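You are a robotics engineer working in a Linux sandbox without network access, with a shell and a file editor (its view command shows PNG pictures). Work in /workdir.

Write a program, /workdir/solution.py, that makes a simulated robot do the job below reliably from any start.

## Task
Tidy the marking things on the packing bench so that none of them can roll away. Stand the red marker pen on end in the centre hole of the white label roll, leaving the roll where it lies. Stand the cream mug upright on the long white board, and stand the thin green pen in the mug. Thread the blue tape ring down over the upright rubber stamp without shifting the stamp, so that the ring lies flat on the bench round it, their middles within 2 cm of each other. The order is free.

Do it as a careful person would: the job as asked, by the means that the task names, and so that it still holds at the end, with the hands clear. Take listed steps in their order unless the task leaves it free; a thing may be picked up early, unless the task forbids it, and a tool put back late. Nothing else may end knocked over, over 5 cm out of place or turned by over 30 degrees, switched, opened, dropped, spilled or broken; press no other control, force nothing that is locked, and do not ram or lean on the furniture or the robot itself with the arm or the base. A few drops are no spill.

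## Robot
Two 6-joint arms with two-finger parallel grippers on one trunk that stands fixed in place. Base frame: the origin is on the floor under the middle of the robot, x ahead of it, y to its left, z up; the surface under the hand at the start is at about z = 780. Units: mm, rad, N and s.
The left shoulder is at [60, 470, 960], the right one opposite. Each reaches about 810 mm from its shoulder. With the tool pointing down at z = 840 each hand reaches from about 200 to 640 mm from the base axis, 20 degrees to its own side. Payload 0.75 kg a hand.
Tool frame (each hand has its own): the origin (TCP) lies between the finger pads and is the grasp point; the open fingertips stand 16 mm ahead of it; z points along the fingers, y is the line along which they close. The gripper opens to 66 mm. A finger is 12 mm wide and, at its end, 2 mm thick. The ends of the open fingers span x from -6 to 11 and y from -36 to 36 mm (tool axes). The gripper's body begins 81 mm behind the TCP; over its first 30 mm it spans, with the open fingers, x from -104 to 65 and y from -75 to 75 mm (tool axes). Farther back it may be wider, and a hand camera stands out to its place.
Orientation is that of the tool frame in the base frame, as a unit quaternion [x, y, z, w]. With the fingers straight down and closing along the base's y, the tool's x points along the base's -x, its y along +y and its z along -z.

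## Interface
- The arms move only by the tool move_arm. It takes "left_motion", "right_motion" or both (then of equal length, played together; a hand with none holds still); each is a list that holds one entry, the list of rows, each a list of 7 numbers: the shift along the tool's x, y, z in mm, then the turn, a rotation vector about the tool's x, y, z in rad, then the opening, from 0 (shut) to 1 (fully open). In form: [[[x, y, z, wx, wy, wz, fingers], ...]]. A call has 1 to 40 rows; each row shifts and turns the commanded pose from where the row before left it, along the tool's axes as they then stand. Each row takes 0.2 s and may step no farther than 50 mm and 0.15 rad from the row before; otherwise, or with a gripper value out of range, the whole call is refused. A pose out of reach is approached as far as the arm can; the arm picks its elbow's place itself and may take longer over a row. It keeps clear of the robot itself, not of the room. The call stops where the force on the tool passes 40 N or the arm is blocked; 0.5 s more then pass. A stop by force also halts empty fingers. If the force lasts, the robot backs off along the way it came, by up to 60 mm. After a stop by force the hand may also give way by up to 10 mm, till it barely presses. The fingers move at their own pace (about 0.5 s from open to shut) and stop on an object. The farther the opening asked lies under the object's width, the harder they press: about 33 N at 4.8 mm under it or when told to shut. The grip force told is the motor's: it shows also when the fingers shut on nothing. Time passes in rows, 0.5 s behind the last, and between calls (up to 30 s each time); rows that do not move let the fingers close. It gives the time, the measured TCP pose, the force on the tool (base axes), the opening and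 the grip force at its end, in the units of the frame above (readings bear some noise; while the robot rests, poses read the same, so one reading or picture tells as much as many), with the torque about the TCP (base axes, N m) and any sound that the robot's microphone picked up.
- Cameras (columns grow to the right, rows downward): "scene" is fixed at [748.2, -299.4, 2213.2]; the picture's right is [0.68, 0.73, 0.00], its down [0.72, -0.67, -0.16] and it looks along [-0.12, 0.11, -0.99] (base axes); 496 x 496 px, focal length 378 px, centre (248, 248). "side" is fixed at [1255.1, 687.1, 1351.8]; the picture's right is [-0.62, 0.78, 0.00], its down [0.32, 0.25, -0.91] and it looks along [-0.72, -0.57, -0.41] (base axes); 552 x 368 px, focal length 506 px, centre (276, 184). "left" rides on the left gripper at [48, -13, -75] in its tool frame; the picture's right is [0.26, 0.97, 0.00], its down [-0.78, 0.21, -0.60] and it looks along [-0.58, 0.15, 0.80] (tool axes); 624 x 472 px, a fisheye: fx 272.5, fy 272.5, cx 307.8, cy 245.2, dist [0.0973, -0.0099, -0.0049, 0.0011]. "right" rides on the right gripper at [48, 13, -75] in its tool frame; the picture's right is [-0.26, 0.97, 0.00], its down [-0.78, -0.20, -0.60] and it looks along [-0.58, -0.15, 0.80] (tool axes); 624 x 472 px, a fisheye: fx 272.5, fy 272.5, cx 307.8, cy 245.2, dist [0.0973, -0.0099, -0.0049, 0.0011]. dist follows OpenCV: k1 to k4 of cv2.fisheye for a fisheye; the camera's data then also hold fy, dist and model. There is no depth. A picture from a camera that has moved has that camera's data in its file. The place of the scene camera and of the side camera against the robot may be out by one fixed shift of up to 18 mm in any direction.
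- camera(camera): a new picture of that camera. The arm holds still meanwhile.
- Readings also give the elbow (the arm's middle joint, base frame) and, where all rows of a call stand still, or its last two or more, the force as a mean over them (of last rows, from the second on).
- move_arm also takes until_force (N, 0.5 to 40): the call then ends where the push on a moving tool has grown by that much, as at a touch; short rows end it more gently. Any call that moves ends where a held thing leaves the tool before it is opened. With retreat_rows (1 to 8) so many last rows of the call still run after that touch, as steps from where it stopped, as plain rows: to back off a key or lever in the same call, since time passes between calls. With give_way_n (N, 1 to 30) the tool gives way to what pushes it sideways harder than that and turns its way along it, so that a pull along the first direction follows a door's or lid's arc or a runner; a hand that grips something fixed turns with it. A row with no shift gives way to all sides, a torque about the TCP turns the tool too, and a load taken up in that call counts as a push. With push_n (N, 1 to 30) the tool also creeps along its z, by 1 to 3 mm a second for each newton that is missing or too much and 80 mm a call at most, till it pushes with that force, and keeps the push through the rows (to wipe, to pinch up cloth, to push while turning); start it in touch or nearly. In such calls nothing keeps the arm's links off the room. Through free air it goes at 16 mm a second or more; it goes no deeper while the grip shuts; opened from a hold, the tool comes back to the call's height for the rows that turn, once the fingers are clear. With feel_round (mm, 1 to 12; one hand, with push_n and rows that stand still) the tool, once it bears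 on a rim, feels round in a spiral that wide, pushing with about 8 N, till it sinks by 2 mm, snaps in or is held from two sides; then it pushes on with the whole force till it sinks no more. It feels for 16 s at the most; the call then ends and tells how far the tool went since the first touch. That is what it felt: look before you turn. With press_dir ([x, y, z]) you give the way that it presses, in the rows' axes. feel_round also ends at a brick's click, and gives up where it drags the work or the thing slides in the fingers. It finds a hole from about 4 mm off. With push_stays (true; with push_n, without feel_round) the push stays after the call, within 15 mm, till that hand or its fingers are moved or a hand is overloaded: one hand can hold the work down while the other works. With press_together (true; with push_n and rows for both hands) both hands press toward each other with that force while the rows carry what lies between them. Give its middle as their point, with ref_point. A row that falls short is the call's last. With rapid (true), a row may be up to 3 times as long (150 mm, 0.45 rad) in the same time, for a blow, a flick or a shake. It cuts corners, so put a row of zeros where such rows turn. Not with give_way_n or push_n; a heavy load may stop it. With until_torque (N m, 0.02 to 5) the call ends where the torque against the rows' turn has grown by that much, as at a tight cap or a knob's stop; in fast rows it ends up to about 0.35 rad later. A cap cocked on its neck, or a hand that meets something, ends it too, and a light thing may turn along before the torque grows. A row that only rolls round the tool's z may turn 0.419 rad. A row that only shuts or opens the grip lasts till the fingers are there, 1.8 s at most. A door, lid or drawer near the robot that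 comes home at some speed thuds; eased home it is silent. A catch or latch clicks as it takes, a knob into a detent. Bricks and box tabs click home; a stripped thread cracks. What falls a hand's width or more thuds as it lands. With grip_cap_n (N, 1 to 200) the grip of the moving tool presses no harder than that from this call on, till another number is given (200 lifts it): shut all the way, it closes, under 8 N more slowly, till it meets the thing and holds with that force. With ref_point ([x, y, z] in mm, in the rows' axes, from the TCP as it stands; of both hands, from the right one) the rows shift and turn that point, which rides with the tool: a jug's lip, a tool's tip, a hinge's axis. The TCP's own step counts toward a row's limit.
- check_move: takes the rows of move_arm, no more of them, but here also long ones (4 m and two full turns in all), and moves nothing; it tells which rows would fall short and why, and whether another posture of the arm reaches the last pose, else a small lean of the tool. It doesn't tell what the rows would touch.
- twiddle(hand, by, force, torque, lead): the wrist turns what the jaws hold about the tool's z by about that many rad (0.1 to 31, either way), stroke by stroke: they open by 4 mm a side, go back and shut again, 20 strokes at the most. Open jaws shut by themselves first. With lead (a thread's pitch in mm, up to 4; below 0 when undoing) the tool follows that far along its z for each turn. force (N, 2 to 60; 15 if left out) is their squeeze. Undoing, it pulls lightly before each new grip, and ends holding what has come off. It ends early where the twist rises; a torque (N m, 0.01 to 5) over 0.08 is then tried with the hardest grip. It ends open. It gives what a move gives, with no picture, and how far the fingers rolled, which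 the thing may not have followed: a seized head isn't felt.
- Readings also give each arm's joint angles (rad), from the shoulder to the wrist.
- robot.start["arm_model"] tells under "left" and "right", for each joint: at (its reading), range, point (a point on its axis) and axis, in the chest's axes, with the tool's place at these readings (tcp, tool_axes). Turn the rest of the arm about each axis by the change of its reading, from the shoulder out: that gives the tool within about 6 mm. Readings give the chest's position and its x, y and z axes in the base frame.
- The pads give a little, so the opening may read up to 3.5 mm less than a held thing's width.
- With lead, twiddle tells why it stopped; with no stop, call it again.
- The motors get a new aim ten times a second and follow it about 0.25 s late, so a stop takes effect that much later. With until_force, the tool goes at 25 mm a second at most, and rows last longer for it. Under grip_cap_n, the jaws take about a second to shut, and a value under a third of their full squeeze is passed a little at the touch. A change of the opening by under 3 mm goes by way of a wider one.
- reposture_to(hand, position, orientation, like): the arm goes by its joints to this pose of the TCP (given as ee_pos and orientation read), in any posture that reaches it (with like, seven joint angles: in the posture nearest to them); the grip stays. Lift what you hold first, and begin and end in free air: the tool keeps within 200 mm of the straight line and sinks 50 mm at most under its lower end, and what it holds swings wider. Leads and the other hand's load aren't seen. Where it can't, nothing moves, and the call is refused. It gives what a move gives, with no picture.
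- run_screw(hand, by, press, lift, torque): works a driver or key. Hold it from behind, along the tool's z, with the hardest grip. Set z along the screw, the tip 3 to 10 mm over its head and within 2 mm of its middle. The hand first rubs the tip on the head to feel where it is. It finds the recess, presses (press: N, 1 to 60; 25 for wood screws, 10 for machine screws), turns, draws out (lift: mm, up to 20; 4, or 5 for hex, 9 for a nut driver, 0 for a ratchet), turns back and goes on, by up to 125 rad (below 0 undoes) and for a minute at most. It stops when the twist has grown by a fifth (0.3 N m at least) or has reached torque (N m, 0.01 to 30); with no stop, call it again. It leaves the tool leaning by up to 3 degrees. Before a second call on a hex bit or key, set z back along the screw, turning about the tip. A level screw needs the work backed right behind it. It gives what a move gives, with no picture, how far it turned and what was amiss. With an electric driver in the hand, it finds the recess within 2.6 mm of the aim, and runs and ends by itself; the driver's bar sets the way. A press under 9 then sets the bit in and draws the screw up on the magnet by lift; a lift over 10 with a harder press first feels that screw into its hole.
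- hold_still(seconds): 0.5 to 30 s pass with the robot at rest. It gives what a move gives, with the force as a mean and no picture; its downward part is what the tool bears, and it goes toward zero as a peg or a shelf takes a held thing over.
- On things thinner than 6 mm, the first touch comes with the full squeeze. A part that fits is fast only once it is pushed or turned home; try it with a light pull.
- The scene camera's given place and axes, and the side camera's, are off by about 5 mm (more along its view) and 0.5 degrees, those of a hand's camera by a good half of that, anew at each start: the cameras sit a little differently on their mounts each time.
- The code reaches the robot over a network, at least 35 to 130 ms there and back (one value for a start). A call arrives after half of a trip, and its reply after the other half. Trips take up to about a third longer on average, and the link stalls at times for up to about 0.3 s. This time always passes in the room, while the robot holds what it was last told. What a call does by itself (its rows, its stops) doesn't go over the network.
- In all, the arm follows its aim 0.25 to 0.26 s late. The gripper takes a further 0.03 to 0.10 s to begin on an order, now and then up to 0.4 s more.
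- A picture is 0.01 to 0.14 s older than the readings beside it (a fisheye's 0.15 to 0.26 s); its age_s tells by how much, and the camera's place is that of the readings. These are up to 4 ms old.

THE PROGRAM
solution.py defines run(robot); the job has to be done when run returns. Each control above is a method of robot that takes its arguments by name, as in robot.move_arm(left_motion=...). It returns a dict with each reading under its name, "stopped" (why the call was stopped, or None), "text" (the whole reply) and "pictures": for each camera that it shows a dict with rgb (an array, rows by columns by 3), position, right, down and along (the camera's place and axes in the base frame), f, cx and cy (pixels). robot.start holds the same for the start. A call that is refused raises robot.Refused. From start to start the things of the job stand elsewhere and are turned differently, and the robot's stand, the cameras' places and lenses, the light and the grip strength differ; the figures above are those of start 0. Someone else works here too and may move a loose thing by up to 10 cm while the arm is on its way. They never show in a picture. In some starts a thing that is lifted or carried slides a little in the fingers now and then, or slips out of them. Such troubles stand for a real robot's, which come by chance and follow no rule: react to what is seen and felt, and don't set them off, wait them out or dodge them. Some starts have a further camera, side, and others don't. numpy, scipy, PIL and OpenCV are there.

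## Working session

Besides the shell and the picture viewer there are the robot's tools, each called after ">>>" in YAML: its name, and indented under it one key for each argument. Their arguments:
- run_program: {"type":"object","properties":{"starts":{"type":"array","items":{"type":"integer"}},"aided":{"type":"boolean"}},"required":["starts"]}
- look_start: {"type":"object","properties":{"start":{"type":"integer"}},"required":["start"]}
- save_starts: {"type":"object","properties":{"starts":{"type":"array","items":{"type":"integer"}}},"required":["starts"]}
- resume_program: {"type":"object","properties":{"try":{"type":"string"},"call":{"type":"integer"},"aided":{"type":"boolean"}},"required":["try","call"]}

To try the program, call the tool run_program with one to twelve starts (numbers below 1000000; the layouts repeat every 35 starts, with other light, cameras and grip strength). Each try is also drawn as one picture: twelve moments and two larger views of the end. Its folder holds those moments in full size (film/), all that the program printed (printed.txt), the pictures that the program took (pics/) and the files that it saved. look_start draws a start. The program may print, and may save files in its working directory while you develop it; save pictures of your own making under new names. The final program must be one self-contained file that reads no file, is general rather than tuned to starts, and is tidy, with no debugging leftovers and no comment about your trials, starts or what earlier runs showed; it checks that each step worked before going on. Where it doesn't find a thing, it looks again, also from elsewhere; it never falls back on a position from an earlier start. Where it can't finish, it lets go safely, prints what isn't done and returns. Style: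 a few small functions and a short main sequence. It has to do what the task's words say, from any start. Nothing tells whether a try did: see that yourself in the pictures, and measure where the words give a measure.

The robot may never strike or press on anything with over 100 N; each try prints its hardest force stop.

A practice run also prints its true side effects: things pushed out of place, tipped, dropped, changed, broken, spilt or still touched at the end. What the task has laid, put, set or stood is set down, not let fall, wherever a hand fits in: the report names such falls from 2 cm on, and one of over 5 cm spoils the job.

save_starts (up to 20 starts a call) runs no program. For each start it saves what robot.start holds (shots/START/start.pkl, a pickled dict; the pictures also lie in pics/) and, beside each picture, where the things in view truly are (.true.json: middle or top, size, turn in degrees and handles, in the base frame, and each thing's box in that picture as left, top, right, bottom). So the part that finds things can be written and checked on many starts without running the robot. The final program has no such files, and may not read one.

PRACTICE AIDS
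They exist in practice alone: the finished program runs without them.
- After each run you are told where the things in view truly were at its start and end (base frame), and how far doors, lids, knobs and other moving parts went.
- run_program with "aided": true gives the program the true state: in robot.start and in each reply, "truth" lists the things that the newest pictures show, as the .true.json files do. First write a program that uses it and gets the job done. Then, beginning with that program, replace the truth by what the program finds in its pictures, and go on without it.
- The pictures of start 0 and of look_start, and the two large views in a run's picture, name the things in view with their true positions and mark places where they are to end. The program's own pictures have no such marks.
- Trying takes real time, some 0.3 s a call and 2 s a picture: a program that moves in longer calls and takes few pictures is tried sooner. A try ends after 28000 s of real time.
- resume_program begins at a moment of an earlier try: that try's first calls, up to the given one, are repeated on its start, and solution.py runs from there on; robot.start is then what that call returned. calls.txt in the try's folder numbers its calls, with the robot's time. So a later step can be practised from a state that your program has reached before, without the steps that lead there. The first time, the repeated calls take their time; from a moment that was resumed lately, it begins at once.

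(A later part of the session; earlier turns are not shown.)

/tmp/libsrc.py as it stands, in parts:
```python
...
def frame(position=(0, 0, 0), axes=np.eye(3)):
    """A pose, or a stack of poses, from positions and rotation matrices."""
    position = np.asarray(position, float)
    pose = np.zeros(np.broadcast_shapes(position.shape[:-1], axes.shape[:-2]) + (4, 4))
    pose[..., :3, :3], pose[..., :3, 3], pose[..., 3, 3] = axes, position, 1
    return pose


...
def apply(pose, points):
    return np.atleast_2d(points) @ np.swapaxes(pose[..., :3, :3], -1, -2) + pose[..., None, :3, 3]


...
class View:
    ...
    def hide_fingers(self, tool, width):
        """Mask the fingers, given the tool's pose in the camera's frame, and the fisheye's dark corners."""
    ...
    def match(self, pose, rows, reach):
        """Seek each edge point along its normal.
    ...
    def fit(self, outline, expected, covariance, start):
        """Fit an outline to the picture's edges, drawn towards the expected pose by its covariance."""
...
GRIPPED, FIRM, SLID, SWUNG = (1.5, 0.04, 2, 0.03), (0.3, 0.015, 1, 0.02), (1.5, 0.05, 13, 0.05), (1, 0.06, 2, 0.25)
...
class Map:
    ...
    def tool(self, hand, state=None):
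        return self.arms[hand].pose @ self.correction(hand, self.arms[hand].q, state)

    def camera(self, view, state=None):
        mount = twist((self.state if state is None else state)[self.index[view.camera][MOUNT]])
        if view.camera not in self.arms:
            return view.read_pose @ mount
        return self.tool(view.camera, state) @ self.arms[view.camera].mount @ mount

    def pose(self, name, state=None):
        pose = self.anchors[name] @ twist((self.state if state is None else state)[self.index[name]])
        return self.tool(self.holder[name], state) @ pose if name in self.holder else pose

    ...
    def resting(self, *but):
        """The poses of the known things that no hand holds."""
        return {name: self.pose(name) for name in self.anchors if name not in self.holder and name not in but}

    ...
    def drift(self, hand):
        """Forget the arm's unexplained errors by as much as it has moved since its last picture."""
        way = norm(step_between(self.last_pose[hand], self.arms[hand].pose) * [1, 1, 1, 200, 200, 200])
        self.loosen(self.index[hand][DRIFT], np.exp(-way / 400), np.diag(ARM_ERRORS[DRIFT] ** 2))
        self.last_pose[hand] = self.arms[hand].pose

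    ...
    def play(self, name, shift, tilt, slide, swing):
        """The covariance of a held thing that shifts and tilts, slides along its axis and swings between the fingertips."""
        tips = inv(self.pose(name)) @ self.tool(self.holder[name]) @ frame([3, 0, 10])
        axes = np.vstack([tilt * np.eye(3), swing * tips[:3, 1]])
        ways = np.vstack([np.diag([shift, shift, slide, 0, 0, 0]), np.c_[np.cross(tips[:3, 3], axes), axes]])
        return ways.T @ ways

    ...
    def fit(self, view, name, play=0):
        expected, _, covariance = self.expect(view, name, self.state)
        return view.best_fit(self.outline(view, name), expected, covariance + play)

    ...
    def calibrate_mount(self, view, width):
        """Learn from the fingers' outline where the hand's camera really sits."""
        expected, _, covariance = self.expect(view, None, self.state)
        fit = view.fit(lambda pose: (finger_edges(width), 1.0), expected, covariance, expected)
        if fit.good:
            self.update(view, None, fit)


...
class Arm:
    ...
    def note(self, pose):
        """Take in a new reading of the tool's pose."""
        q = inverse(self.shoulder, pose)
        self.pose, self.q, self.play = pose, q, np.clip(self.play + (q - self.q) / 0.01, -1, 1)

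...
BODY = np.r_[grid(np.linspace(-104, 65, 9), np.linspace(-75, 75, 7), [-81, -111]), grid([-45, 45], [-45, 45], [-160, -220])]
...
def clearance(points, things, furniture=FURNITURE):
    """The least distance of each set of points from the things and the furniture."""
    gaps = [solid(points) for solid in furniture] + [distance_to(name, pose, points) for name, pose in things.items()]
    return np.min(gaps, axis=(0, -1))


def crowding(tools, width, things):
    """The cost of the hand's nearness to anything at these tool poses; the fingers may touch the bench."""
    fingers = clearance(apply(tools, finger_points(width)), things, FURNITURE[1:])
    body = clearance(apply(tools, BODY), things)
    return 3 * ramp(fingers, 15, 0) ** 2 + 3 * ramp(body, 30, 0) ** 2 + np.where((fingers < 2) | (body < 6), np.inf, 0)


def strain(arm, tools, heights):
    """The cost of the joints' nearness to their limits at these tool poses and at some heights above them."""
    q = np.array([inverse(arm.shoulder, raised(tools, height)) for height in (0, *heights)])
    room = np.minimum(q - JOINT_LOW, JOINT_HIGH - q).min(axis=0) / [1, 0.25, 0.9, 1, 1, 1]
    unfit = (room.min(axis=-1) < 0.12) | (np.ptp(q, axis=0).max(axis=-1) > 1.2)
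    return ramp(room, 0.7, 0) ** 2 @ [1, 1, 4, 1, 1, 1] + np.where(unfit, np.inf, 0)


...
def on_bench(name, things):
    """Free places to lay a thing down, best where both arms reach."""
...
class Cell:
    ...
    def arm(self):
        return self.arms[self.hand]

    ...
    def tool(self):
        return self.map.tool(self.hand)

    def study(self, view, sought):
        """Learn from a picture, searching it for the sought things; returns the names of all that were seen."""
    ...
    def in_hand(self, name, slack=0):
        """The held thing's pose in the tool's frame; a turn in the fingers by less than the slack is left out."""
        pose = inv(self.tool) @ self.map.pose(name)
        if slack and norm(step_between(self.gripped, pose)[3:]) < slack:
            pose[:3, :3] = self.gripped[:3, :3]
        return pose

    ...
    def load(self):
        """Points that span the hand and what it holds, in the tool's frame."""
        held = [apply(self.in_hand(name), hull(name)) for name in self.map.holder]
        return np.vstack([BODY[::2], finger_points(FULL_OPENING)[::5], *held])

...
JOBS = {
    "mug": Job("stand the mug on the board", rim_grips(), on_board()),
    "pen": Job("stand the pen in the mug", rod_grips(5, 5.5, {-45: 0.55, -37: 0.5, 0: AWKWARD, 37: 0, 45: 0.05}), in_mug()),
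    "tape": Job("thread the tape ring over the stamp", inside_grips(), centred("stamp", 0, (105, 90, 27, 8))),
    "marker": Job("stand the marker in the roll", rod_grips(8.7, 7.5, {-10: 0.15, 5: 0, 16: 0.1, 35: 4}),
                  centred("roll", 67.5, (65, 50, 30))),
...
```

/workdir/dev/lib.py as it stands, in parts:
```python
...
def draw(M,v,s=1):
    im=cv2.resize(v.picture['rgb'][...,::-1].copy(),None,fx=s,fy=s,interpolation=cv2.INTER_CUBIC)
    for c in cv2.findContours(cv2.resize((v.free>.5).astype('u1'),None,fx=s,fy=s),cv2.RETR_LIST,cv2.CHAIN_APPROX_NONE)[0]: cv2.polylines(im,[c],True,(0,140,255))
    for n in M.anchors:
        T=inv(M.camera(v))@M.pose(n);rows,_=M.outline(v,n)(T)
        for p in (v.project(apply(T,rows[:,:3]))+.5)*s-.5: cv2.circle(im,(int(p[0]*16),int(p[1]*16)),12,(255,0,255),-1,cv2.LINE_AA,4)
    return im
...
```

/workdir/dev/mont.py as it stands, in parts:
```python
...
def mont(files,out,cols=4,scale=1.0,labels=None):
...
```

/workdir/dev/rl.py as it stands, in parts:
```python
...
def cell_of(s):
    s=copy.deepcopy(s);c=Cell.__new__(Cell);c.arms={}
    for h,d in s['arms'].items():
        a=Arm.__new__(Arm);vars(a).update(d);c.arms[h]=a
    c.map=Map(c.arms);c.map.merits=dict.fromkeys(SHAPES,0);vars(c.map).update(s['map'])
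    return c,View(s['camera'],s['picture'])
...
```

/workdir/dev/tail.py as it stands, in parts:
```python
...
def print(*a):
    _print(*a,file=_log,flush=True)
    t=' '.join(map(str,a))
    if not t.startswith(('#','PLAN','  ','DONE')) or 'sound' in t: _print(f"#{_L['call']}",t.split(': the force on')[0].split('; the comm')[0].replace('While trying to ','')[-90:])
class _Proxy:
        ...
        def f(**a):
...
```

>>> run_program:
  starts: [24,55,56,57,58,59,60,61,62,63,64,50]
  aided: true

```text
start 24: the program ran to its end; ended at 233 s after 111 calls; force stops 0; side effects: none; picture: runs/041_start24/film.png
truly, at the start (base frame, mm): marker pen middle [400.0, 161.0, 789.0], turned 170.0 degrees; large label roll middle [384.0, -19.0, 801.0], turned -8.0 degrees; mug middle [491.0, 366.0, 827.0], turned -8.0 degrees; stop board middle [701.0, 98.0, 788.0], turned -89.0 degrees; pen middle [270.0, -140.0, 785.0], turned 142.0 degrees; masking tape middle [445.0, -344.0, 792.0], turned 28.0 degrees; packing bench top top [550.0, -490.0, 780.0], turned -90.0 degrees; rubber stamp middle [431.0, -158.0, 819.0], turned -90.0 degrees; backing paper strip middle [485.0, -50.0, 780.0], its own corners [[457.0, 32.0, 780.0], [483.0, -136.0, 781.0], [513.0, -132.0, 781.0], [487.0, 36.0, 780.0]], 100% lying open
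truly, at the end (base frame, mm): marker pen middle [386.0, -16.0, 847.0], turned -112.0 degrees; large label roll middle [384.0, -19.0, 801.0], turned -8.0 degrees; mug middle [596.0, 105.0, 843.0], turned 39.0 degrees; stop board middle [701.0, 98.0, 788.0], turned -89.0 degrees; pen middle [577.0, 86.0, 862.0], turned -99.0 degrees; masking tape middle [432.0, -157.0, 792.0], turned 39.0 degrees; packing bench top top [550.0, -490.0, 780.0], turned -90.0 degrees
truly, parts that move: cartoner's emergency stop slides from 0 (shut) to 8 (open) mm: 0 at the start, 0 to 0 on the way, 0 at the end; bulb box flap turns from 0 (shut) to 150 (open) degrees: 0 at the start, 0 to 0 on the way, 0 at the end; bulb box flap turns from 0 (shut) to 150 (open) degrees: 0 at the start, 0 to 0 on the way, 0 at the end; bulb box flap turns from 0 (shut) to 150 (open) degrees: 0 at the start, 0 to 0 on the way, 0 at the end
#43 stand the pen in the mug: the pen does not go down at its place
picks  mug pen tape marker

start 55: the program ran to its end; ended at 206 s after 109 calls; force stops 0; side effects: none; picture: runs/041_start55/film.png
truly, at the start (base frame, mm): marker pen middle [310.0, 265.0, 789.0], turned -29.0 degrees; large label roll middle [434.0, 50.0, 801.0], turned -103.0 degrees; mug middle [482.0, 341.0, 827.0], turned -79.0 degrees; stop board middle [656.0, 119.0, 789.0], turned 5.0 degrees; pen middle [307.0, -63.0, 785.0], turned 85.0 degrees; masking tape middle [351.0, -361.0, 792.0], turned -142.0 degrees; packing bench top top [600.0, -440.0, 780.0], turned -90.0 degrees; rubber stamp middle [426.0, -94.0, 819.0], turned -90.0 degrees; backing paper strip middle [535.0, 0.0, 780.0], its own corners [[507.0, 82.0, 780.0], [534.0, -86.0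, 781.0], [563.0, -82.0, 781.0], [537.0, 86.0, 780.0]], 100% lying open
truly, at the end (base frame, mm): marker pen middle [432.0, 55.0, 847.0], turned -115.0 degrees; large label roll middle [434.0, 50.0, 801.0], turned -103.0 degrees; mug middle [635.0, 220.0, 845.0], turned -131.0 degrees; stop board middle [656.0, 119.0, 789.0], turned 5.0 degrees; pen middle [657.0, 235.0, 863.0], turned 27.0 degrees; masking tape middle [425.0, -92.0, 792.0], turned -113.0 degrees; packing bench top top [600.0, -440.0, 780.0], turned -90.0 degrees
picks  mug pen tape marker

start 56: the program ran to its end; ended at 268 s after 138 calls; force stops 0; side effects: none; picture: runs/041_start56/film.png
truly, at the start (base frame, mm): marker pen middle [263.0, 315.0, 789.0], turned -57.0 degrees; large label roll middle [390.0, 77.0, 801.0], turned -96.0 degrees; mug middle [490.0, 400.0, 827.0], turned 21.0 degrees; stop board middle [724.0, 145.0, 788.0], turned -102.0 degrees; pen middle [277.0, 27.0, 785.0], turned -72.0 degrees; masking tape middle [270.0, -258.0, 792.0], turned 15.0 degrees; packing bench top top [550.0, -390.0, 780.0], turned -90.0 degrees; rubber stamp middle [377.0, -88.0, 819.0], turned -90.0 degrees; backing paper strip middle [485.0, 50.0, 780.0], its own corners [[457.0, 132.0, 780.0], [484.0, -36.0, 781.0], [513.0, -32.0, 781.0], [487.0, 136.0, 780.0]], 100% lying open
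truly, at the end (base frame, mm): marker pen middle [391.0, 79.0, 847.0], turned -120.0 degrees; large label roll middle [390.0, 77.0, 801.0], turned -96.0 degrees; mug middle [618.0, 151.0, 843.0], turned -57.0 degrees; stop board middle [724.0, 145.0, 788.0], turned -102.0 degrees; pen middle [615.0, 165.0, 862.0], turned -177.0 degrees; masking tape middle [377.0, -87.0, 792.0], turned 36.0 degrees; packing bench top top [550.0, -390.0, 780.0], turned -90.0 degrees
truly, parts that move: bulb box flap turns from 0 (shut) to 150 (open) degrees: 0 at the start, 0 to 0 on the way, 0 at the end; bulb box flap turns from 0 (shut) to 150 (open) degrees: 0 at the start, 0 to 0 on the way, 0 at the end; bulb box flap turns from 0 (shut) to 150 (open) degrees: 0 at the start, 0 to 0 on the way, 0 at the end; bulb box flap turns from 0 (shut) to 150 (open) degrees: 0 at the start, 0 to 0 on the way, 0 at the end
#34 he pen in the mug: the left arm stopped in row 9 (left hand): the held thing left the tool
#50 e pen in the mug: the left arm stopped in row 10 (left hand): the held thing left the tool
picks  mug pen pen pen tape marker

start 57: the program ran to its end; ended at 220 s after 103 calls; force stops 0; side effects: none; picture: runs/041_start57/film.png
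truly, at the start (base frame, mm): marker pen middle [264.0, 122.0, 789.0], turned 147.0 degrees; large label roll middle [410.0, 0.0, 801.0], turned -90.0 degrees; mug middle [385.0, 322.0, 827.0], turned 171.0 degrees; stop board middle [728.0, 112.0, 789.0], turned -112.0 degrees; pen middle [307.0, -50.0, 785.0], turned -62.0 degrees; masking tape middle [386.0, -293.0, 792.0], turned 85.0 degrees; packing bench top top [550.0, -490.0, 780.0], turned -90.0 degrees; rubber stamp middle [411.0, -137.0, 819.0], turned -90.0 degrees; backing paper strip middle [485.0, -50.0, 780.0], its own corners [[457.0, 32.0, 780.0], [484.0, -136.0, 781.0], [513.0, -132.0, 781.0], [487.0, 36.0, 780.0]], 100% lying open
truly, at the end (base frame, mm): marker pen middle [408.0, 3.0, 847.0], turned -105.0 degrees; large label roll middle [410.0, 0.0, 801.0], turned -90.0 degrees; mug middle [628.0, 172.0, 845.0], turned 62.0 degrees; stop board middle [728.0, 112.0, 789.0], turned -112.0 degrees; pen middle [608.0, 175.0, 872.0], turned -62.0 degrees; masking tape middle [409.0, -136.0, 792.0], turned 81.0 degrees; packing bench top top [550.0, -490.0, 780.0], turned -90.0 degrees
truly, parts that move: bulb box flap turns from 0 (shut) to 150 (open) degrees: 0 at the start, 0 to 0 on the way, 0 at the end; bulb box flap turns from 0 (shut) to 150 (open) degrees: 0 at the start, 0 to 0 on the way, 0 at the end; bulb box flap turns from 0 (shut) to 150 (open) degrees: 0 at the start, 0 to 0 on the way, 0 at the end
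picks  mug pen tape marker

start 58: the program ran to its end; ended at 276 s after 122 calls; force stops 0; side effects: none; picture: runs/041_start58/film.png
truly, at the start (base frame, mm): marker pen middle [303.0, 344.0, 789.0], turned 154.0 degrees; large label roll middle [353.0, 128.0, 801.0], turned -99.0 degrees; mug middle [485.0, 270.0, 827.0], turned 6.0 degrees; stop board middle [797.0, 307.0, 789.0], turned -92.0 degrees; pen middle [435.0, 9.0, 785.0], turned -23.0 degrees; masking tape middle [328.0, -284.0, 792.0], turned 92.0 degrees; packing bench top top [600.0, -340.0, 780.0], turned -90.0 degrees; rubber stamp middle [348.0, -112.0, 819.0], turned -90.0 degrees; backing paper strip middle [535.0, 100.0, 780.0], its own corners [[507.0, 182.0, 780.0], [534.0, 14.0, 781.0], [563.0, 18.0, 781.0], [537.0, 186.0, 780.0]], 100% lying open
truly, at the end (base frame, mm): marker pen middle [354.0, 128.0, 847.0], turned 112.0 degrees; large label roll middle [353.0, 128.0, 801.0], turned -99.0 degrees; mug middle [691.0, 296.0, 844.0], turned -47.0 degrees; stop board middle [797.0, 307.0, 789.0], turned -92.0 degrees; pen middle [672.0, 313.0, 862.0], turned -52.0 degrees; masking tape middle [348.0, -112.0, 792.0], turned 117.0 degrees; packing bench top top [600.0, -340.0, 780.0], turned -90.0 degrees; paper scrap middle [519.0, -718.0, 780.0], turned -90.0 degrees
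truly, parts that move: bulb box flap turns from 0 (shut) to 150 (open) degrees: 0 at the start, 0 to 0 on the way, 0 at the end
picks  mug pen tape marker marker

start 59: the program ran to its end; ended at 246 s after 111 calls; force stops 0; side effects: none; picture: runs/041_start59/film.png
truly, at the start (base frame, mm): marker pen middle [400.0, 161.0, 789.0], turned 170.0 degrees; large label roll middle [384.0, -19.0, 801.0], turned -8.0 degrees; mug middle [491.0, 366.0, 827.0], turned -8.0 degrees; stop board middle [701.0, 98.0, 788.0], turned -89.0 degrees; pen middle [270.0, -140.0, 785.0], turned 142.0 degrees; masking tape middle [445.0, -344.0, 792.0], turned 28.0 degrees; packing bench top top [550.0, -490.0, 780.0], turned -90.0 degrees; rubber stamp middle [431.0, -158.0, 819.0], turned -90.0 degrees; backing paper strip middle [485.0, -50.0, 780.0], its own corners [[457.0, 32.0, 780.0], [484.0, -136.0, 781.0], [513.0, -132.0, 781.0], [487.0, 36.0, 780.0]], 100% lying open
truly, at the end (base frame, mm): marker pen middle [385.0, -17.0, 847.0], turned -110.0 degrees; large label roll middle [384.0, -19.0, 801.0], turned -8.0 degrees; mug middle [586.0, 76.0, 843.0], turned -84.0 degrees; stop board middle [701.0, 98.0, 788.0], turned -89.0 degrees; pen middle [572.0, 77.0, 869.0], turned -136.0 degrees; masking tape middle [431.0, -159.0, 792.0], turned 64.0 degrees; packing bench top top [550.0, -490.0, 780.0], turned -90.0 degrees
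truly, parts that move: cartoner's emergency stop slides from 0 (shut) to 8 (open) mm: 0 at the start, 0 to 0 on the way, 0 at the end; bulb box flap turns from 0 (shut) to 150 (open) degrees: 0 at the start, 0 to 0 on the way, 0 at the end; bulb box flap turns from 0 (shut) to 150 (open) degrees: 0 at the start, 0 to 0 on the way, 0 at the end; bulb box flap turns from 0 (shut) to 150 (open) degrees: 0 at the start, 0 to 0 on the way, 0 at the end
picks  mug pen tape marker

start 60: the program ran to its end; ended at 241 s after 116 calls; force stops 0; side effects: none; picture: runs/041_start60/film.png
truly, at the start (base frame, mm): marker pen middle [294.0, 229.0, 789.0], turned 41.0 degrees; large label roll middle [283.0, 48.0, 801.0], turned 100.0 degrees; mug middle [431.0, 244.0, 827.0], turned 101.0 degrees; stop board middle [755.0, 158.0, 788.0], turned 93.0 degrees; pen middle [270.0, -50.0, 785.0], turned 0.0 degrees; masking tape middle [364.0, -145.0, 792.0], turned 154.0 degrees; packing bench top top [550.0, -440.0, 780.0], turned -90.0 degrees; rubber stamp middle [468.0, -248.0, 819.0], turned -90.0 degrees; backing paper strip middle [485.0, 0.0, 780.0], its own corners [[457.0, 82.0, 780.0], [484.0, -86.0, 781.0], [513.0, -82.0, 781.0], [487.0, 86.0, 780.0]], 100% lying open
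truly, at the end (base frame, mm): marker pen middle [284.0, 48.0, 847.0], turned -127.0 degrees; large label roll middle [283.0, 48.0, 801.0], turned 100.0 degrees; mug middle [646.0, 167.0, 843.0], turned 29.0 degrees; stop board middle [755.0, 158.0, 788.0], turned 93.0 degrees; pen middle [639.0, 139.0, 870.0], turned 113.0 degrees; masking tape middle [469.0, -248.0, 792.0], turned 130.0 degrees; packing bench top top [550.0, -440.0, 780.0], turned -90.0 degrees; rubber stamp middle [468.0, -248.0, 819.0], turned -90.0 degrees
truly, parts that move: bulb box flap turns from 0 (shut) to 150 (open) degrees: 0 at the start, 0 to 0 on the way, 0 at the end; bulb box flap turns from 0 (shut) to 150 (open) degrees: 0 at the start, 0 to 0 on the way, 0 at the end; bulb box flap turns from 0 (shut) to 150 (open) degrees: 0 at the start, 0 to 0 on the way, 0 at the end; bulb box flap turns from 0 (shut) to 150 (open) degrees: 0 at the start, 0 to 0 on the way, 0 at the end; bulb box flap turns from 0 (shut) to 150 (open) degrees: 0 at the start, 0 to 0 on the way, 0 at the end
picks  mug pen pen tape marker

start 61: the program ran to its end; ended at 223 s after 108 calls; force stops 0; side effects: none; picture: runs/041_start61/film.png
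truly, at the start (base frame, mm): marker pen middle [235.0, 3.0, 789.0], turned 81.0 degrees; large label roll middle [366.0, -13.0, 801.0], turned -107.0 degrees; mug middle [422.0, 327.0, 827.0], turned 100.0 degrees; stop board middle [716.0, 103.0, 789.0], turned 70.0 degrees; pen middle [275.0, -160.0, 785.0], turned 125.0 degrees; masking tape middle [271.0, -326.0, 792.0], turned 2.0 degrees; packing bench top top [550.0, -490.0, 780.0], turned -90.0 degrees; rubber stamp middle [418.0, -313.0, 819.0], turned -90.0 degrees; backing paper strip middle [485.0, -50.0, 780.0], its own corners [[457.0, 32.0, 780.0], [484.0, -136.0, 781.0], [513.0, -132.0, 781.0], [487.0, 36.0, 780.0]], 100% lying open
truly, at the end (base frame, mm): marker pen middle [366.0, -13.0, 847.0], turned 128.0 degrees; large label roll middle [366.0, -13.0, 801.0], turned -107.0 degrees; mug middle [627.0, 143.0, 845.0], turned 9.0 degrees; stop board middle [716.0, 103.0, 789.0], turned 70.0 degrees; pen middle [600.0, 159.0, 870.0], turned 109.0 degrees; masking tape middle [418.0, -311.0, 792.0], turned 6.0 degrees; packing bench top top [550.0, -490.0, 780.0], turned -90.0 degrees; rubber stamp middle [418.0, -313.0, 819.0], turned -90.0 degrees
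truly, parts that move: bulb box flap turns from 0 (shut) to 150 (open) degrees: 0 at the start, 0 to 0 on the way, 0 at the end
picks  mug pen tape marker

start 62: the program ran to its end; ended at 249 s after 117 calls; force stops 0; side effects: none; picture: runs/041_start62/film.png
truly, at the start (base frame, mm): marker pen middle [323.0, 204.0, 789.0], turned 151.0 degrees; large label roll middle [390.0, 85.0, 801.0], turned 153.0 degrees; mug middle [480.0, 396.0, 827.0], turned -21.0 degrees; stop board middle [746.0, 141.0, 789.0], turned -166.0 degrees; pen middle [279.0, -89.0, 785.0], turned 57.0 degrees; masking tape middle [360.0, -261.0, 792.0], turned -75.0 degrees; packing bench top top [550.0, -390.0, 780.0], turned -90.0 degrees; rubber stamp middle [515.0, -112.0, 819.0], turned -90.0 degrees; backing paper strip middle [485.0, 50.0, 780.0], its own corners [[457.0, 132.0, 780.0], [484.0, -36.0, 781.0], [513.0, -32.0, 781.0], [487.0, 136.0, 780.0]], 100% lying open
truly, at the end (base frame, mm): marker pen middle [390.0, 88.0, 847.0], turned -108.0 degrees; large label roll middle [390.0, 85.0, 801.0], turned 153.0 degrees; mug middle [706.0, 238.0, 845.0], turned -98.0 degrees; stop board middle [746.0, 141.0, 789.0], turned -166.0 degrees; pen middle [689.0, 253.0, 869.0], turned -171.0 degrees; masking tape middle [516.0, -110.0, 792.0], turned -127.0 degrees; packing bench top top [550.0, -390.0, 780.0], turned -90.0 degrees
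truly, parts that move: bulb box flap turns from 0 (shut) to 150 (open) degrees: 0 at the start, 0 to 0 on the way, 0 at the end; bulb box flap turns from 0 (shut) to 150 (open) degrees: 0 at the start, 0 to 0 on the way, 0 at the end; bulb box flap turns from 0 (shut) to 150 (open) degrees: 0 at the start, 0 to 0 on the way, 0 at the end; bulb box flap turns from 0 (shut) to 150 (open) degrees: 0 at the start, 0 to 0 on the way, 0 at the end; bulb box flap turns from 0 (shut) to 150 (open) degrees: 0 at the start, 0 to 0 on the way, 0 at the end
picks  mug pen tape tape marker

start 63: the program ran to its end; ended at 212 s after 104 calls; force stops 0; side effects: none; picture: runs/041_start63/film.png
truly, at the start (base frame, mm): marker pen middle [292.0, 294.0, 789.0], turned -100.0 degrees; large label roll middle [460.0, 100.0, 801.0], turned -90.0 degrees; mug middle [450.0, 233.0, 827.0], turned -62.0 degrees; stop board middle [754.0, 165.0, 789.0], turned -138.0 degrees; pen middle [310.0, -60.0, 785.0], turned 36.0 degrees; masking tape middle [443.0, -214.0, 792.0], turned -100.0 degrees; packing bench top top [600.0, -390.0, 780.0], turned -90.0 degrees; rubber stamp middle [412.0, -82.0, 819.0], turned -90.0 degrees; backing paper strip middle [535.0, 50.0, 780.0], its own corners [[507.0, 132.0, 780.0], [534.0, -36.0, 781.0], [563.0, -32.0, 781.0], [537.0, 136.0, 780.0]], 100% lying open
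truly, at the end (base frame, mm): marker pen middle [457.0, 104.0, 847.0], turned -107.0 degrees; large label roll middle [460.0, 100.0, 801.0], turned -90.0 degrees; mug middle [692.0, 259.0, 845.0], turned 11.0 degrees; stop board middle [754.0, 165.0, 789.0], turned -139.0 degrees; pen middle [657.0, 247.0, 869.0], turned -150.0 degrees; masking tape middle [411.0, -81.0, 792.0], turned -63.0 degrees; packing bench top top [600.0, -390.0, 780.0], turned -90.0 degrees
truly, parts that move: bulb box flap turns from 0 (shut) to 150 (open) degrees: 0 at the start, 0 to 0 on the way, 0 at the end; bulb box flap turns from 0 (shut) to 150 (open) degrees: 0 at the start, 0 to 0 on the way, 0 at the end; bulb box flap turns from 0 (shut) to 150 (open) degrees: 0 at the start, 0 to 0 on the way, 0 at the end
picks  mug pen tape marker

start 64: the program ran to its end; ended at 226 s after 110 calls; force stops 0; side effects: none; picture: runs/041_start64/film.png
truly, at the start (base frame, mm): marker pen middle [279.0, 301.0, 789.0], turned -131.0 degrees; large label roll middle [364.0, 99.0, 801.0], turned -47.0 degrees; mug middle [304.0, 449.0, 827.0], turned 152.0 degrees; stop board middle [763.0, 170.0, 789.0], turned -115.0 degrees; pen middle [268.0, 71.0, 785.0], turned 85.0 degrees; masking tape middle [304.0, -242.0, 792.0], turned -80.0 degrees; packing bench top top [550.0, -390.0, 780.0], turned -90.0 degrees; rubber stamp middle [449.0, -135.0, 819.0], turned -90.0 degrees; backing paper strip middle [485.0, 50.0, 780.0], its own corners [[457.0, 132.0, 780.0], [484.0, -36.0, 781.0], [513.0, -32.0, 781.0], [487.0, 136.0, 780.0]], 100% lying open
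truly, at the end (base frame, mm): marker pen middle [364.0, 103.0, 847.0], turned -116.0 degrees; large label roll middle [367.0, 99.0, 801.0], turned -46.0 degrees; mug middle [650.0, 199.0, 844.0], turned -113.0 degrees; stop board middle [763.0, 170.0, 789.0], turned -115.0 degrees; pen middle [675.0, 221.0, 868.0], turned 19.0 degrees; masking tape middle [449.0, -133.0, 792.0], turned -89.0 degrees; packing bench top top [550.0, -390.0, 780.0], turned -90.0 degrees
truly, parts that move: bulb box flap turns from 0 (shut) to 150 (open) degrees: 0 at the start, 0 to 0 on the way, 0 at the end; bulb box flap turns from 0 (shut) to 150 (open) degrees: 0 at the start, 0 to 0 on the way, 0 at the end; bulb box flap turns from 0 (shut) to 150 (open) degrees: 0 at the start, 0 to 0 on the way, 0 at the end
picks  mug pen tape marker

start 50: the program ran to its end; ended at 224 s after 104 calls; force stops 0; side effects: none; picture: runs/041_start50/film.png
truly, at the start (base frame, mm): marker pen middle [391.0, 293.0, 789.0], turned 179.0 degrees; large label roll middle [429.0, 89.0, 801.0], turned 1.0 degrees; mug middle [521.0, 459.0, 827.0], turned 101.0 degrees; stop board middle [757.0, 177.0, 789.0], turned -128.0 degrees; pen middle [314.0, -55.0, 785.0], turned -40.0 degrees; masking tape middle [504.0, -226.0, 792.0], turned 163.0 degrees; packing bench top top [600.0, -390.0, 780.0], turned -90.0 degrees; rubber stamp middle [485.0, -107.0, 819.0], turned -90.0 degrees; backing paper strip middle [535.0, 50.0, 780.0], its own corners [[507.0, 132.0, 780.0], [534.0, -36.0, 781.0], [563.0, -32.0, 781.0], [537.0, 136.0, 780.0]], 100% lying open
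truly, at the end (base frame, mm): marker pen middle [432.0, 89.0, 847.0], turned -106.0 degrees; large label roll middle [429.0, 89.0, 801.0], turned 1.0 degrees; mug middle [681.0, 253.0, 845.0], turned 17.0 degrees; stop board middle [757.0, 177.0, 789.0], turned -128.0 degrees; pen middle [669.0, 240.0, 862.0], turned 121.0 degrees; masking tape middle [485.0, -107.0, 792.0], turned 169.0 degrees; packing bench top top [600.0, -390.0, 780.0], turned -90.0 degrees
truly, parts that move: bulb box flap turns from 0 (shut) to 150 (open) degrees: 0 at the start, 0 to 0 on the way, 0 at the end; bulb box flap turns from 0 (shut) to 150 (open) degrees: 0 at the start, 0 to 0 on the way, 0 at the end; bulb box flap turns from 0 (shut) to 150 (open) degrees: 0 at the start, 0 to 0 on the way, 0 at the end
picks  mug pen tape marker
```

```bash
cd /workdir; cat dev/log.py; python3 - <<'E'
import re
def show(r,a,b,keep):
    n=0
    for l in open(f'/workdir/runs/{r}/log.txt'):
        m=re.match(r'#(\d+)',l)
        if m: n=int(m[1])
        if a<=n<=b:
            if 'LOOK' in l: p=l.split(' | ');l=' | '.join([p[0]]+[x for x in p[1:] if any(k in x for k in keep)])
            print(l.split(' offs')[0].rstrip()[:200])
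show('041_start24',24,55,['pen','mug'])
E
```

```text
"""log.py RUN [from to]: compact log showing only the things of the current job"""
import sys,re
L=open(f'/workdir/runs/{sys.argv[1]}/log.txt').read().split('\n')
a,b=(int(sys.argv[2]),int(sys.argv[3])) if len(sys.argv)>2 else (0,9999)
pair={'board':'mug','mug':'pen','stamp':'tape','roll':'marker'};cur=['mug','board'];n=0;out=[]
for l in L:
    m=re.match(r'#(\d+)',l)
    if m: n=int(m[1])
    m=re.search(r"LOOK\d+ \w+ \['(\w+)'\]",l)
    if m and '*' not in l:
        for t,o in pair.items():
            if o==m[1]: cur=[o,t]
    if not a<=n<=b or (l.startswith("PLAN") and len(out)>2 and all(x.startswith("PLAN") for x in out[-2:]) and "None" not in l): continue
    if 'LOOK' in l:
        l,ms=l.split('MISSED');p=l.split(' | ');l=re.sub(r' [\d.]+s fing=',' f',p[0])+' '+'|'.join(x for x in p[1:] if x.split(' ')[0].strip('*') in cur)+('MISSED'+ms if ms.strip() else '')
    l=l.replace('<lambda>/','').replace('<genexpr>/','').replace('attempt/','').replace('is_done/','').replace('inspect/look_at/','insp/')
    l=re.sub(r'(p|F)=\[([^\]]*)\]',lambda m:m[1]+str([round(float(x)) for x in m[2].split(',')]).replace(' ',''),l)
    l=re.sub(r' gf=\S+| t=\S+| n=\d+','',l);l=re.sub(r' +',' ',l).replace('[ ','[').replace(' ]',']')
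    l=re.sub(r'stopped \(\w+ hand.*passed its limit.*','STOP',l);l=re.sub(r'stopped in row (\d+).*passed its limit.*',r'STOP@\1',l)
    if l.startswith(' miss'): out[-1]+=l.split(']')[0]+']'
    else: out.append(l)
print('\n'.join(out))
#24 t=75.8 l pick/approach/use/park/travel n=20 p=[272.1, 557.2, 1043.9] F=[11.5, 3.9, 5.8] w=28.3 gf=0.1
#25 t=80.6 r attempt/<lambda>/pick/approach/travel n=21 p=[234.5, -117.1, 886.4] F=[-5.1, -14.3, -0.1] w=34.0 gf=0.0
#26 LOOK12 right [] 0.4s fing=0.58 | pen q0.94 [7.6 0.9 0. ] tilt 90/0 MISSED
#27 t=82.9 r pick/approach/settle/move n=6 p=[241.6, -120.4, 831.3] F=[0.0, 4.2, 4.9] w=34.0 gf=0.0
     miss [0.4 1.4 1.7] [ 8.  2. -1.]
#28 LOOK13 right [] 0.5s fing=0.8 | pen q0.91 [7.7 1.3 0.1] tilt 90/0 MISSED
#29 t=84.8 r pick/approach/settle/move n=4 p=[240.2, -121.8, 829.2] F=[0.0, 0.3, 4.0] w=34.0 gf=0.1
     miss [ 0.1 -0.1 -1.1] [ 2. -5. -7.]
#30 t=86.4 r <lambda>/pick/approach/move n=5 p=[240.6, -121.2, 798.4] F=[3.0, 4.8, 6.6] w=34.0 gf=0.1
     miss [0.3 0.3 0. ] [-2.  3. -4.]
#31 LOOK14 right [] 0.4s fing=None | pen q0.84 [7.7 1.3 0.1] tilt 90/0 MISSED
#32 t=88.0 r <genexpr>/attempt/<lambda>/pick/lift/grip n=2 p=[240.8, -121.0, 798.4] F=[1.5, 1.3, 6.8] w=8.0 gf=32.9
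#33 t=89.8 r pick/lift/rise/move n=6 p=[239.8, -121.8, 825.5] F=[-1.7, -3.0, -9.1] w=8.0 gf=32.9
     miss [-1.1 -0.8 -0.9] [-0. -7.  3.]
#34 LOOK15 right [] 0.9s fing=None | pen* q0.89 [7.2 1.8 0.4] tilt 89/1 MISSED
PLAN right mug 2.43 lean 7 [ 1.14  0.41  1.84 -0.13  0.97 -1.28] grip [-8. -0. 48.] -> [578.  91. 923.] -88 [ 0.76  1.09  0.89  2.51  0.45 -2.61] 0.0s
#35 t=96.8 r attempt/<lambda>/place/lower/travel n=27 p=[575.4, 94.2, 1040.1] F=[3.1, 4.6, 3.2] w=7.6 gf=32.7
#36 LOOK16 right [] 1.0s fing=None | pen* q0.83 [-3.7  0.4 -5.3] tilt 24/124 MISSED
#37 LOOK17 scene [] 0.6s fing=None | mug q0.7 [5.5 6.8 2.1] tilt 2/0 | board q0.9 [4.6 6.8 0. ] tilt 0/0 MISSED ['pen']
PLAN right mug 1.84 lean -89 [ 0.75  0.94  0.79  1.95  0.35 -2.03] grip [-6. -0. 52.] -> [574.  73. 919.] -82 [ 0.69  1.05  0.91  1.98  0.54 -2.16] 0.0s
#38 t=101.0 r attempt/<lambda>/place/lower/travel n=9 p=[564.6, 73.8, 1043.0] F=[2.1, 3.2, 2.8] w=7.6 gf=32.9
#39 LOOK18 right [] 1.0s fing=None | pen* q0.72 [-1.6  2.  -4.5] tilt 22/120 MISSED
#40 LOOK19 scene [] 0.5s fing=None | mug q0.69 [5.6 6.5 1.9] tilt 2/0 | board q0.88 [4.5 6.9 0. ] tilt 0/0 MISSED ['pen']
#41 t=104.2 r <lambda>/place/lower/move n=5 p=[566.1, 71.8, 1019.4] F=[-15.6, -11.6, 2.4] w=7.6 gf=33.1
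     miss [-0.9 -0.1 -6.9] [-6. 10.  6.]
#42 LOOK20 right [] 1.0s fing=None | pen* q0.76 [ 3.4 11.3 -2.5] tilt 33/116 MISSED
#43 t=107.3 r place/lower/rise/move n=7 p=[567.9, 71.9, 1047.8] F=[-4.4, -3.0, -7.4] w=7.6 gf=32.9
     miss [ 0.4 -0.5 14.3] [  3. -19.  -9.]
PLAN none right mug 0.0s
PLAN none right mug 0.0s
While trying to stand the pen in the mug: the pen does not go down at its place
#44 t=109.3 r <lambda>/empty_hand/rise/move n=7 p=[570.4, 71.3, 1077.1] F=[-18.0, -12.5, -4.4] w=7.6 gf=33.3
     miss [ 1.7  0.5 -8.1] [-0.  6.  6.]
PLAN none right None 0.1s
PLAN none right None 0.1s
PLAN none right None 0.1s
PLAN none right None 0.1s
#45 t=112.5 r <genexpr>/attempt/<lambda>/empty_hand n=11 p=[568.2, 73.3, 999.0] F=[-1.3, -2.3, 7.0] w=7.6 gf=32.8
#46 t=113.7 r <genexpr>/attempt/<lambda>/empty_hand/let_go/grip n=2 p=[568.8, 72.4, 990.4] F=[2.5, 1.6, 3.9] w=32.5 gf=0.0
#47 t=115.8 r empty_hand/let_go/rise/move n=8 p=[569.5, 70.9, 1031.3] F=[-2.1, -1.9, -8.1] w=32.5 gf=0.0
     miss [ 0.7 -1.  -1.7] [ 6.  3. -1.]
#48 t=118.9 r is_done/is_done/inspect/look_at/travel n=12 p=[511.0, -34.5, 1042.4] F=[18.2, 13.4, 1.8] w=32.5 gf=0.1
#49 LOOK21 right [] 0.8s fing=0.67 | mug q0.66 [6.  7.1 0.7] tilt 2/0
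DONE? pen True
#50 t=122.7 r prepare/prepare/inspect/look_at/travel n=11 p=[456.7, -309.7, 988.4] F=[18.6, 9.8, 1.9] w=32.5 gf=0.0
#51 LOOK22 right ['tape'] 0.9s fing=1.0 | mug q0.85 [5.9 6.  0.8] tilt 1/0
PLAN none left stamp 0.0s
PLAN right stamp 0.94 lean 0 [0.31 0.47 1.82 0.   0.85 2.06] grip [-2. -2. 21.] -> [ 439. -157.  801.] 0 [0.69 0.68 1.43 0.   1.03 2.25] 2.0s
#52 t=131.3 r attempt/<lambda>/pick/approach/travel n=25 p=[443.7, -351.8, 886.8] F=[13.9, 5.5, -1.8] w=29.8 gf=0.0
#53 LOOK23 right [] 0.3s fing=0.97
#54 t=133.4 r pick/approach/settle/move n=6 p=[445.6, -351.3, 835.1] F=[4.2, 1.1, 4.7] w=29.8 gf=0.1
     miss [ 0.3 -0.2  0.1] [ 9. -4. -1.]
#55 LOOK24 right [] 0.3s fing=0.65
```

```bash
cd /workdir/dev; cat > /tmp/x_body.py <<'E'
L=load('041_start24');ims=[];labs=[]
for i in (14,15,16,18,20,21):
    s=L[i];c,v=cell_of(s);c.hand='right';M=c.map
    if M.holder:
        c2,v2=cell_of(s);arm=c2.arms['right'];M2=c2.map;arm.note(v2.read_pose@inv(arm.mount));M2.drift('right');M2.calibrate_mount(v2,arm.width);v2.hide_fingers(inv(M2.camera(v2))@M2.tool('right'),arm.width)
        print('  fits',[(round(float(f.quality),2),round(float(f.surprise),1),(inv(M2.tool('right'))@M2.camera(v2)@f.pose)[:3,[3,2]].T.ravel()) for f in [M2.fit(v2,'pen',M2.play('pen',*w)) for w in (FIRM,SLID,SWUNG)]])
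    seen=c.study(v,[]);ims.append(draw(M,v));labs.append(str(i))
    print(i,'mount',(inv(M.tool('right'))@M.camera(v))[:3,3],[t for t in s['truth'] if t['name']=='pen'])
    if M.holder: print('  in hand',c.in_hand('pen')[:3].T.ravel(),'axis',M.pose('pen')[:3,2])
    if i==20:
        g=inv(c.in_hand('pen'));things=M.resting()
        for goal in (JOBS['pen'].goal,on_bench('pen',things)):
            pl=things.get(goal.target,frame())@goal.poses@g;st=strain(c.arm,pl,[goal.stages[0]-15]);ok=np.isfinite(st)
            print(goal.target,len(pl),ok.sum(),np.isfinite(crowding(pl[ok],32,things)).sum() if ok.any() else 0, clearance(apply(pl[ok],BODY),things).max() if ok.any() else 0)
mont(ims,'/workdir/view/a.png',3,1,labs)
E
(echo "from rl import *"; cat /tmp/x_body.py) > x.py; python3 x.py
```

```text
14 mount [ 44.3   12.1  -75.27] [{'name': 'pen', 'centre': [270.0, -140.0, 785.0], 'size': [142.0, 12.0, 10.0], 'yaw': 142.0, 'tilt': 0, 'foot_top_z': [780.0, 790.0]}]
  fits [(0.89, 1.5, array([46.69,  0.32, 12.6 , -0.99, -0.  , -0.11])), (0.9, 0.9, array([46.77,  0.34, 12.72, -0.99, -0.  , -0.1 ])), (0.88, 1.4, array([46.74,  0.38, 12.39, -0.99, -0.  , -0.11]))]
15 mount [ 44.29  12.11 -75.18] [{'name': 'pen', 'centre': [270.0, -140.0, 813.0], 'size': [142.0, 12.0, 10.0], 'yaw': 142.0, 'tilt': 1, 'foot_top_z': [807.0, 819.0]}]
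  in hand [-0.11  0.01  0.99 -0.    1.   -0.01 -0.99 -0.   -0.11 46.74  0.38 12.73] axis [-0.79  0.61  0.02]
  fits [(0.62, 2.7, array([46.8 ,  2.21, 12.41, -0.99, -0.05, -0.1 ])), (0.7, 1.9, array([50.02,  3.41, 16.69, -0.98, -0.08, -0.16])), (0.85, 1.8, array([43.89,  1.19, 28.35, -0.9 , -0.02, -0.43]))]
16 mount [ 44.29  12.11 -75.19] [{'name': 'pen', 'centre': [600.0, 116.0, 992.0], 'size': [142.0, 12.0, 10.0], 'yaw': -125.0, 'tilt': 124, 'foot_top_z': [930.0, 1053.0]}]
  in hand [-0.45  0.01  0.89 -0.01  1.   -0.02 -0.89 -0.02 -0.45 43.65  1.13 28.85] axis [-0.22 -0.35  0.91]
  fits [(0.79, 1.7, array([42.7 ,  1.07, 31.35, -0.87, -0.02, -0.5 ])), (0.81, 1.5, array([42.29,  0.73, 33.51, -0.86, -0.02, -0.5 ])), (0.78, 0.9, array([40.3 ,  0.45, 36.88, -0.79, -0.02, -0.61]))]
18 mount [ 44.29  12.11 -75.19] [{'name': 'pen', 'centre': [585.0, 96.0, 998.0], 'size': [142.0, 12.0, 10.0], 'yaw': -119.0, 'tilt': 120, 'foot_top_z': [933.0, 1062.0]}]
  in hand [-0.49  0.01  0.87 -0.01  1.   -0.02 -0.87 -0.02 -0.49 42.97  1.14 30.93] axis [-0.17 -0.34  0.93]
  fits [(0.67, 1.7, array([41.98,  1.03, 33.17, -0.84, -0.02, -0.54])), (0.8, 2.5, array([41.4 ,  0.47, 37.55, -0.77,  0.  , -0.64])), (0.8, 1.0, array([39.63,  0.15, 38.99, -0.76,  0.  , -0.66]))]
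20 mount [ 44.29  12.11 -75.19] [{'name': 'pen', 'centre': [585.0, 92.0, 973.0], 'size': [142.0, 12.0, 10.0], 'yaw': -118.0, 'tilt': 116, 'foot_top_z': [907.0, 1039.0]}]
  in hand [-0.69  0.02  0.73  0.02  1.   -0.02 -0.73  0.   -0.69 39.92 -0.26 41.2 ] axis [-0.23 -0.49  0.84]
mug 648 0 0 0
None 1589 597 0 -6.634380185888858
21 mount [ 44.19  12.17 -75.23] [{'name': 'pen', 'centre': [577.0, 86.0, 862.0], 'size': [142.0, 12.0, 10.0], 'yaw': -99.0, 'tilt': 67, 'foot_top_z': [800.0, 925.0]}]
```

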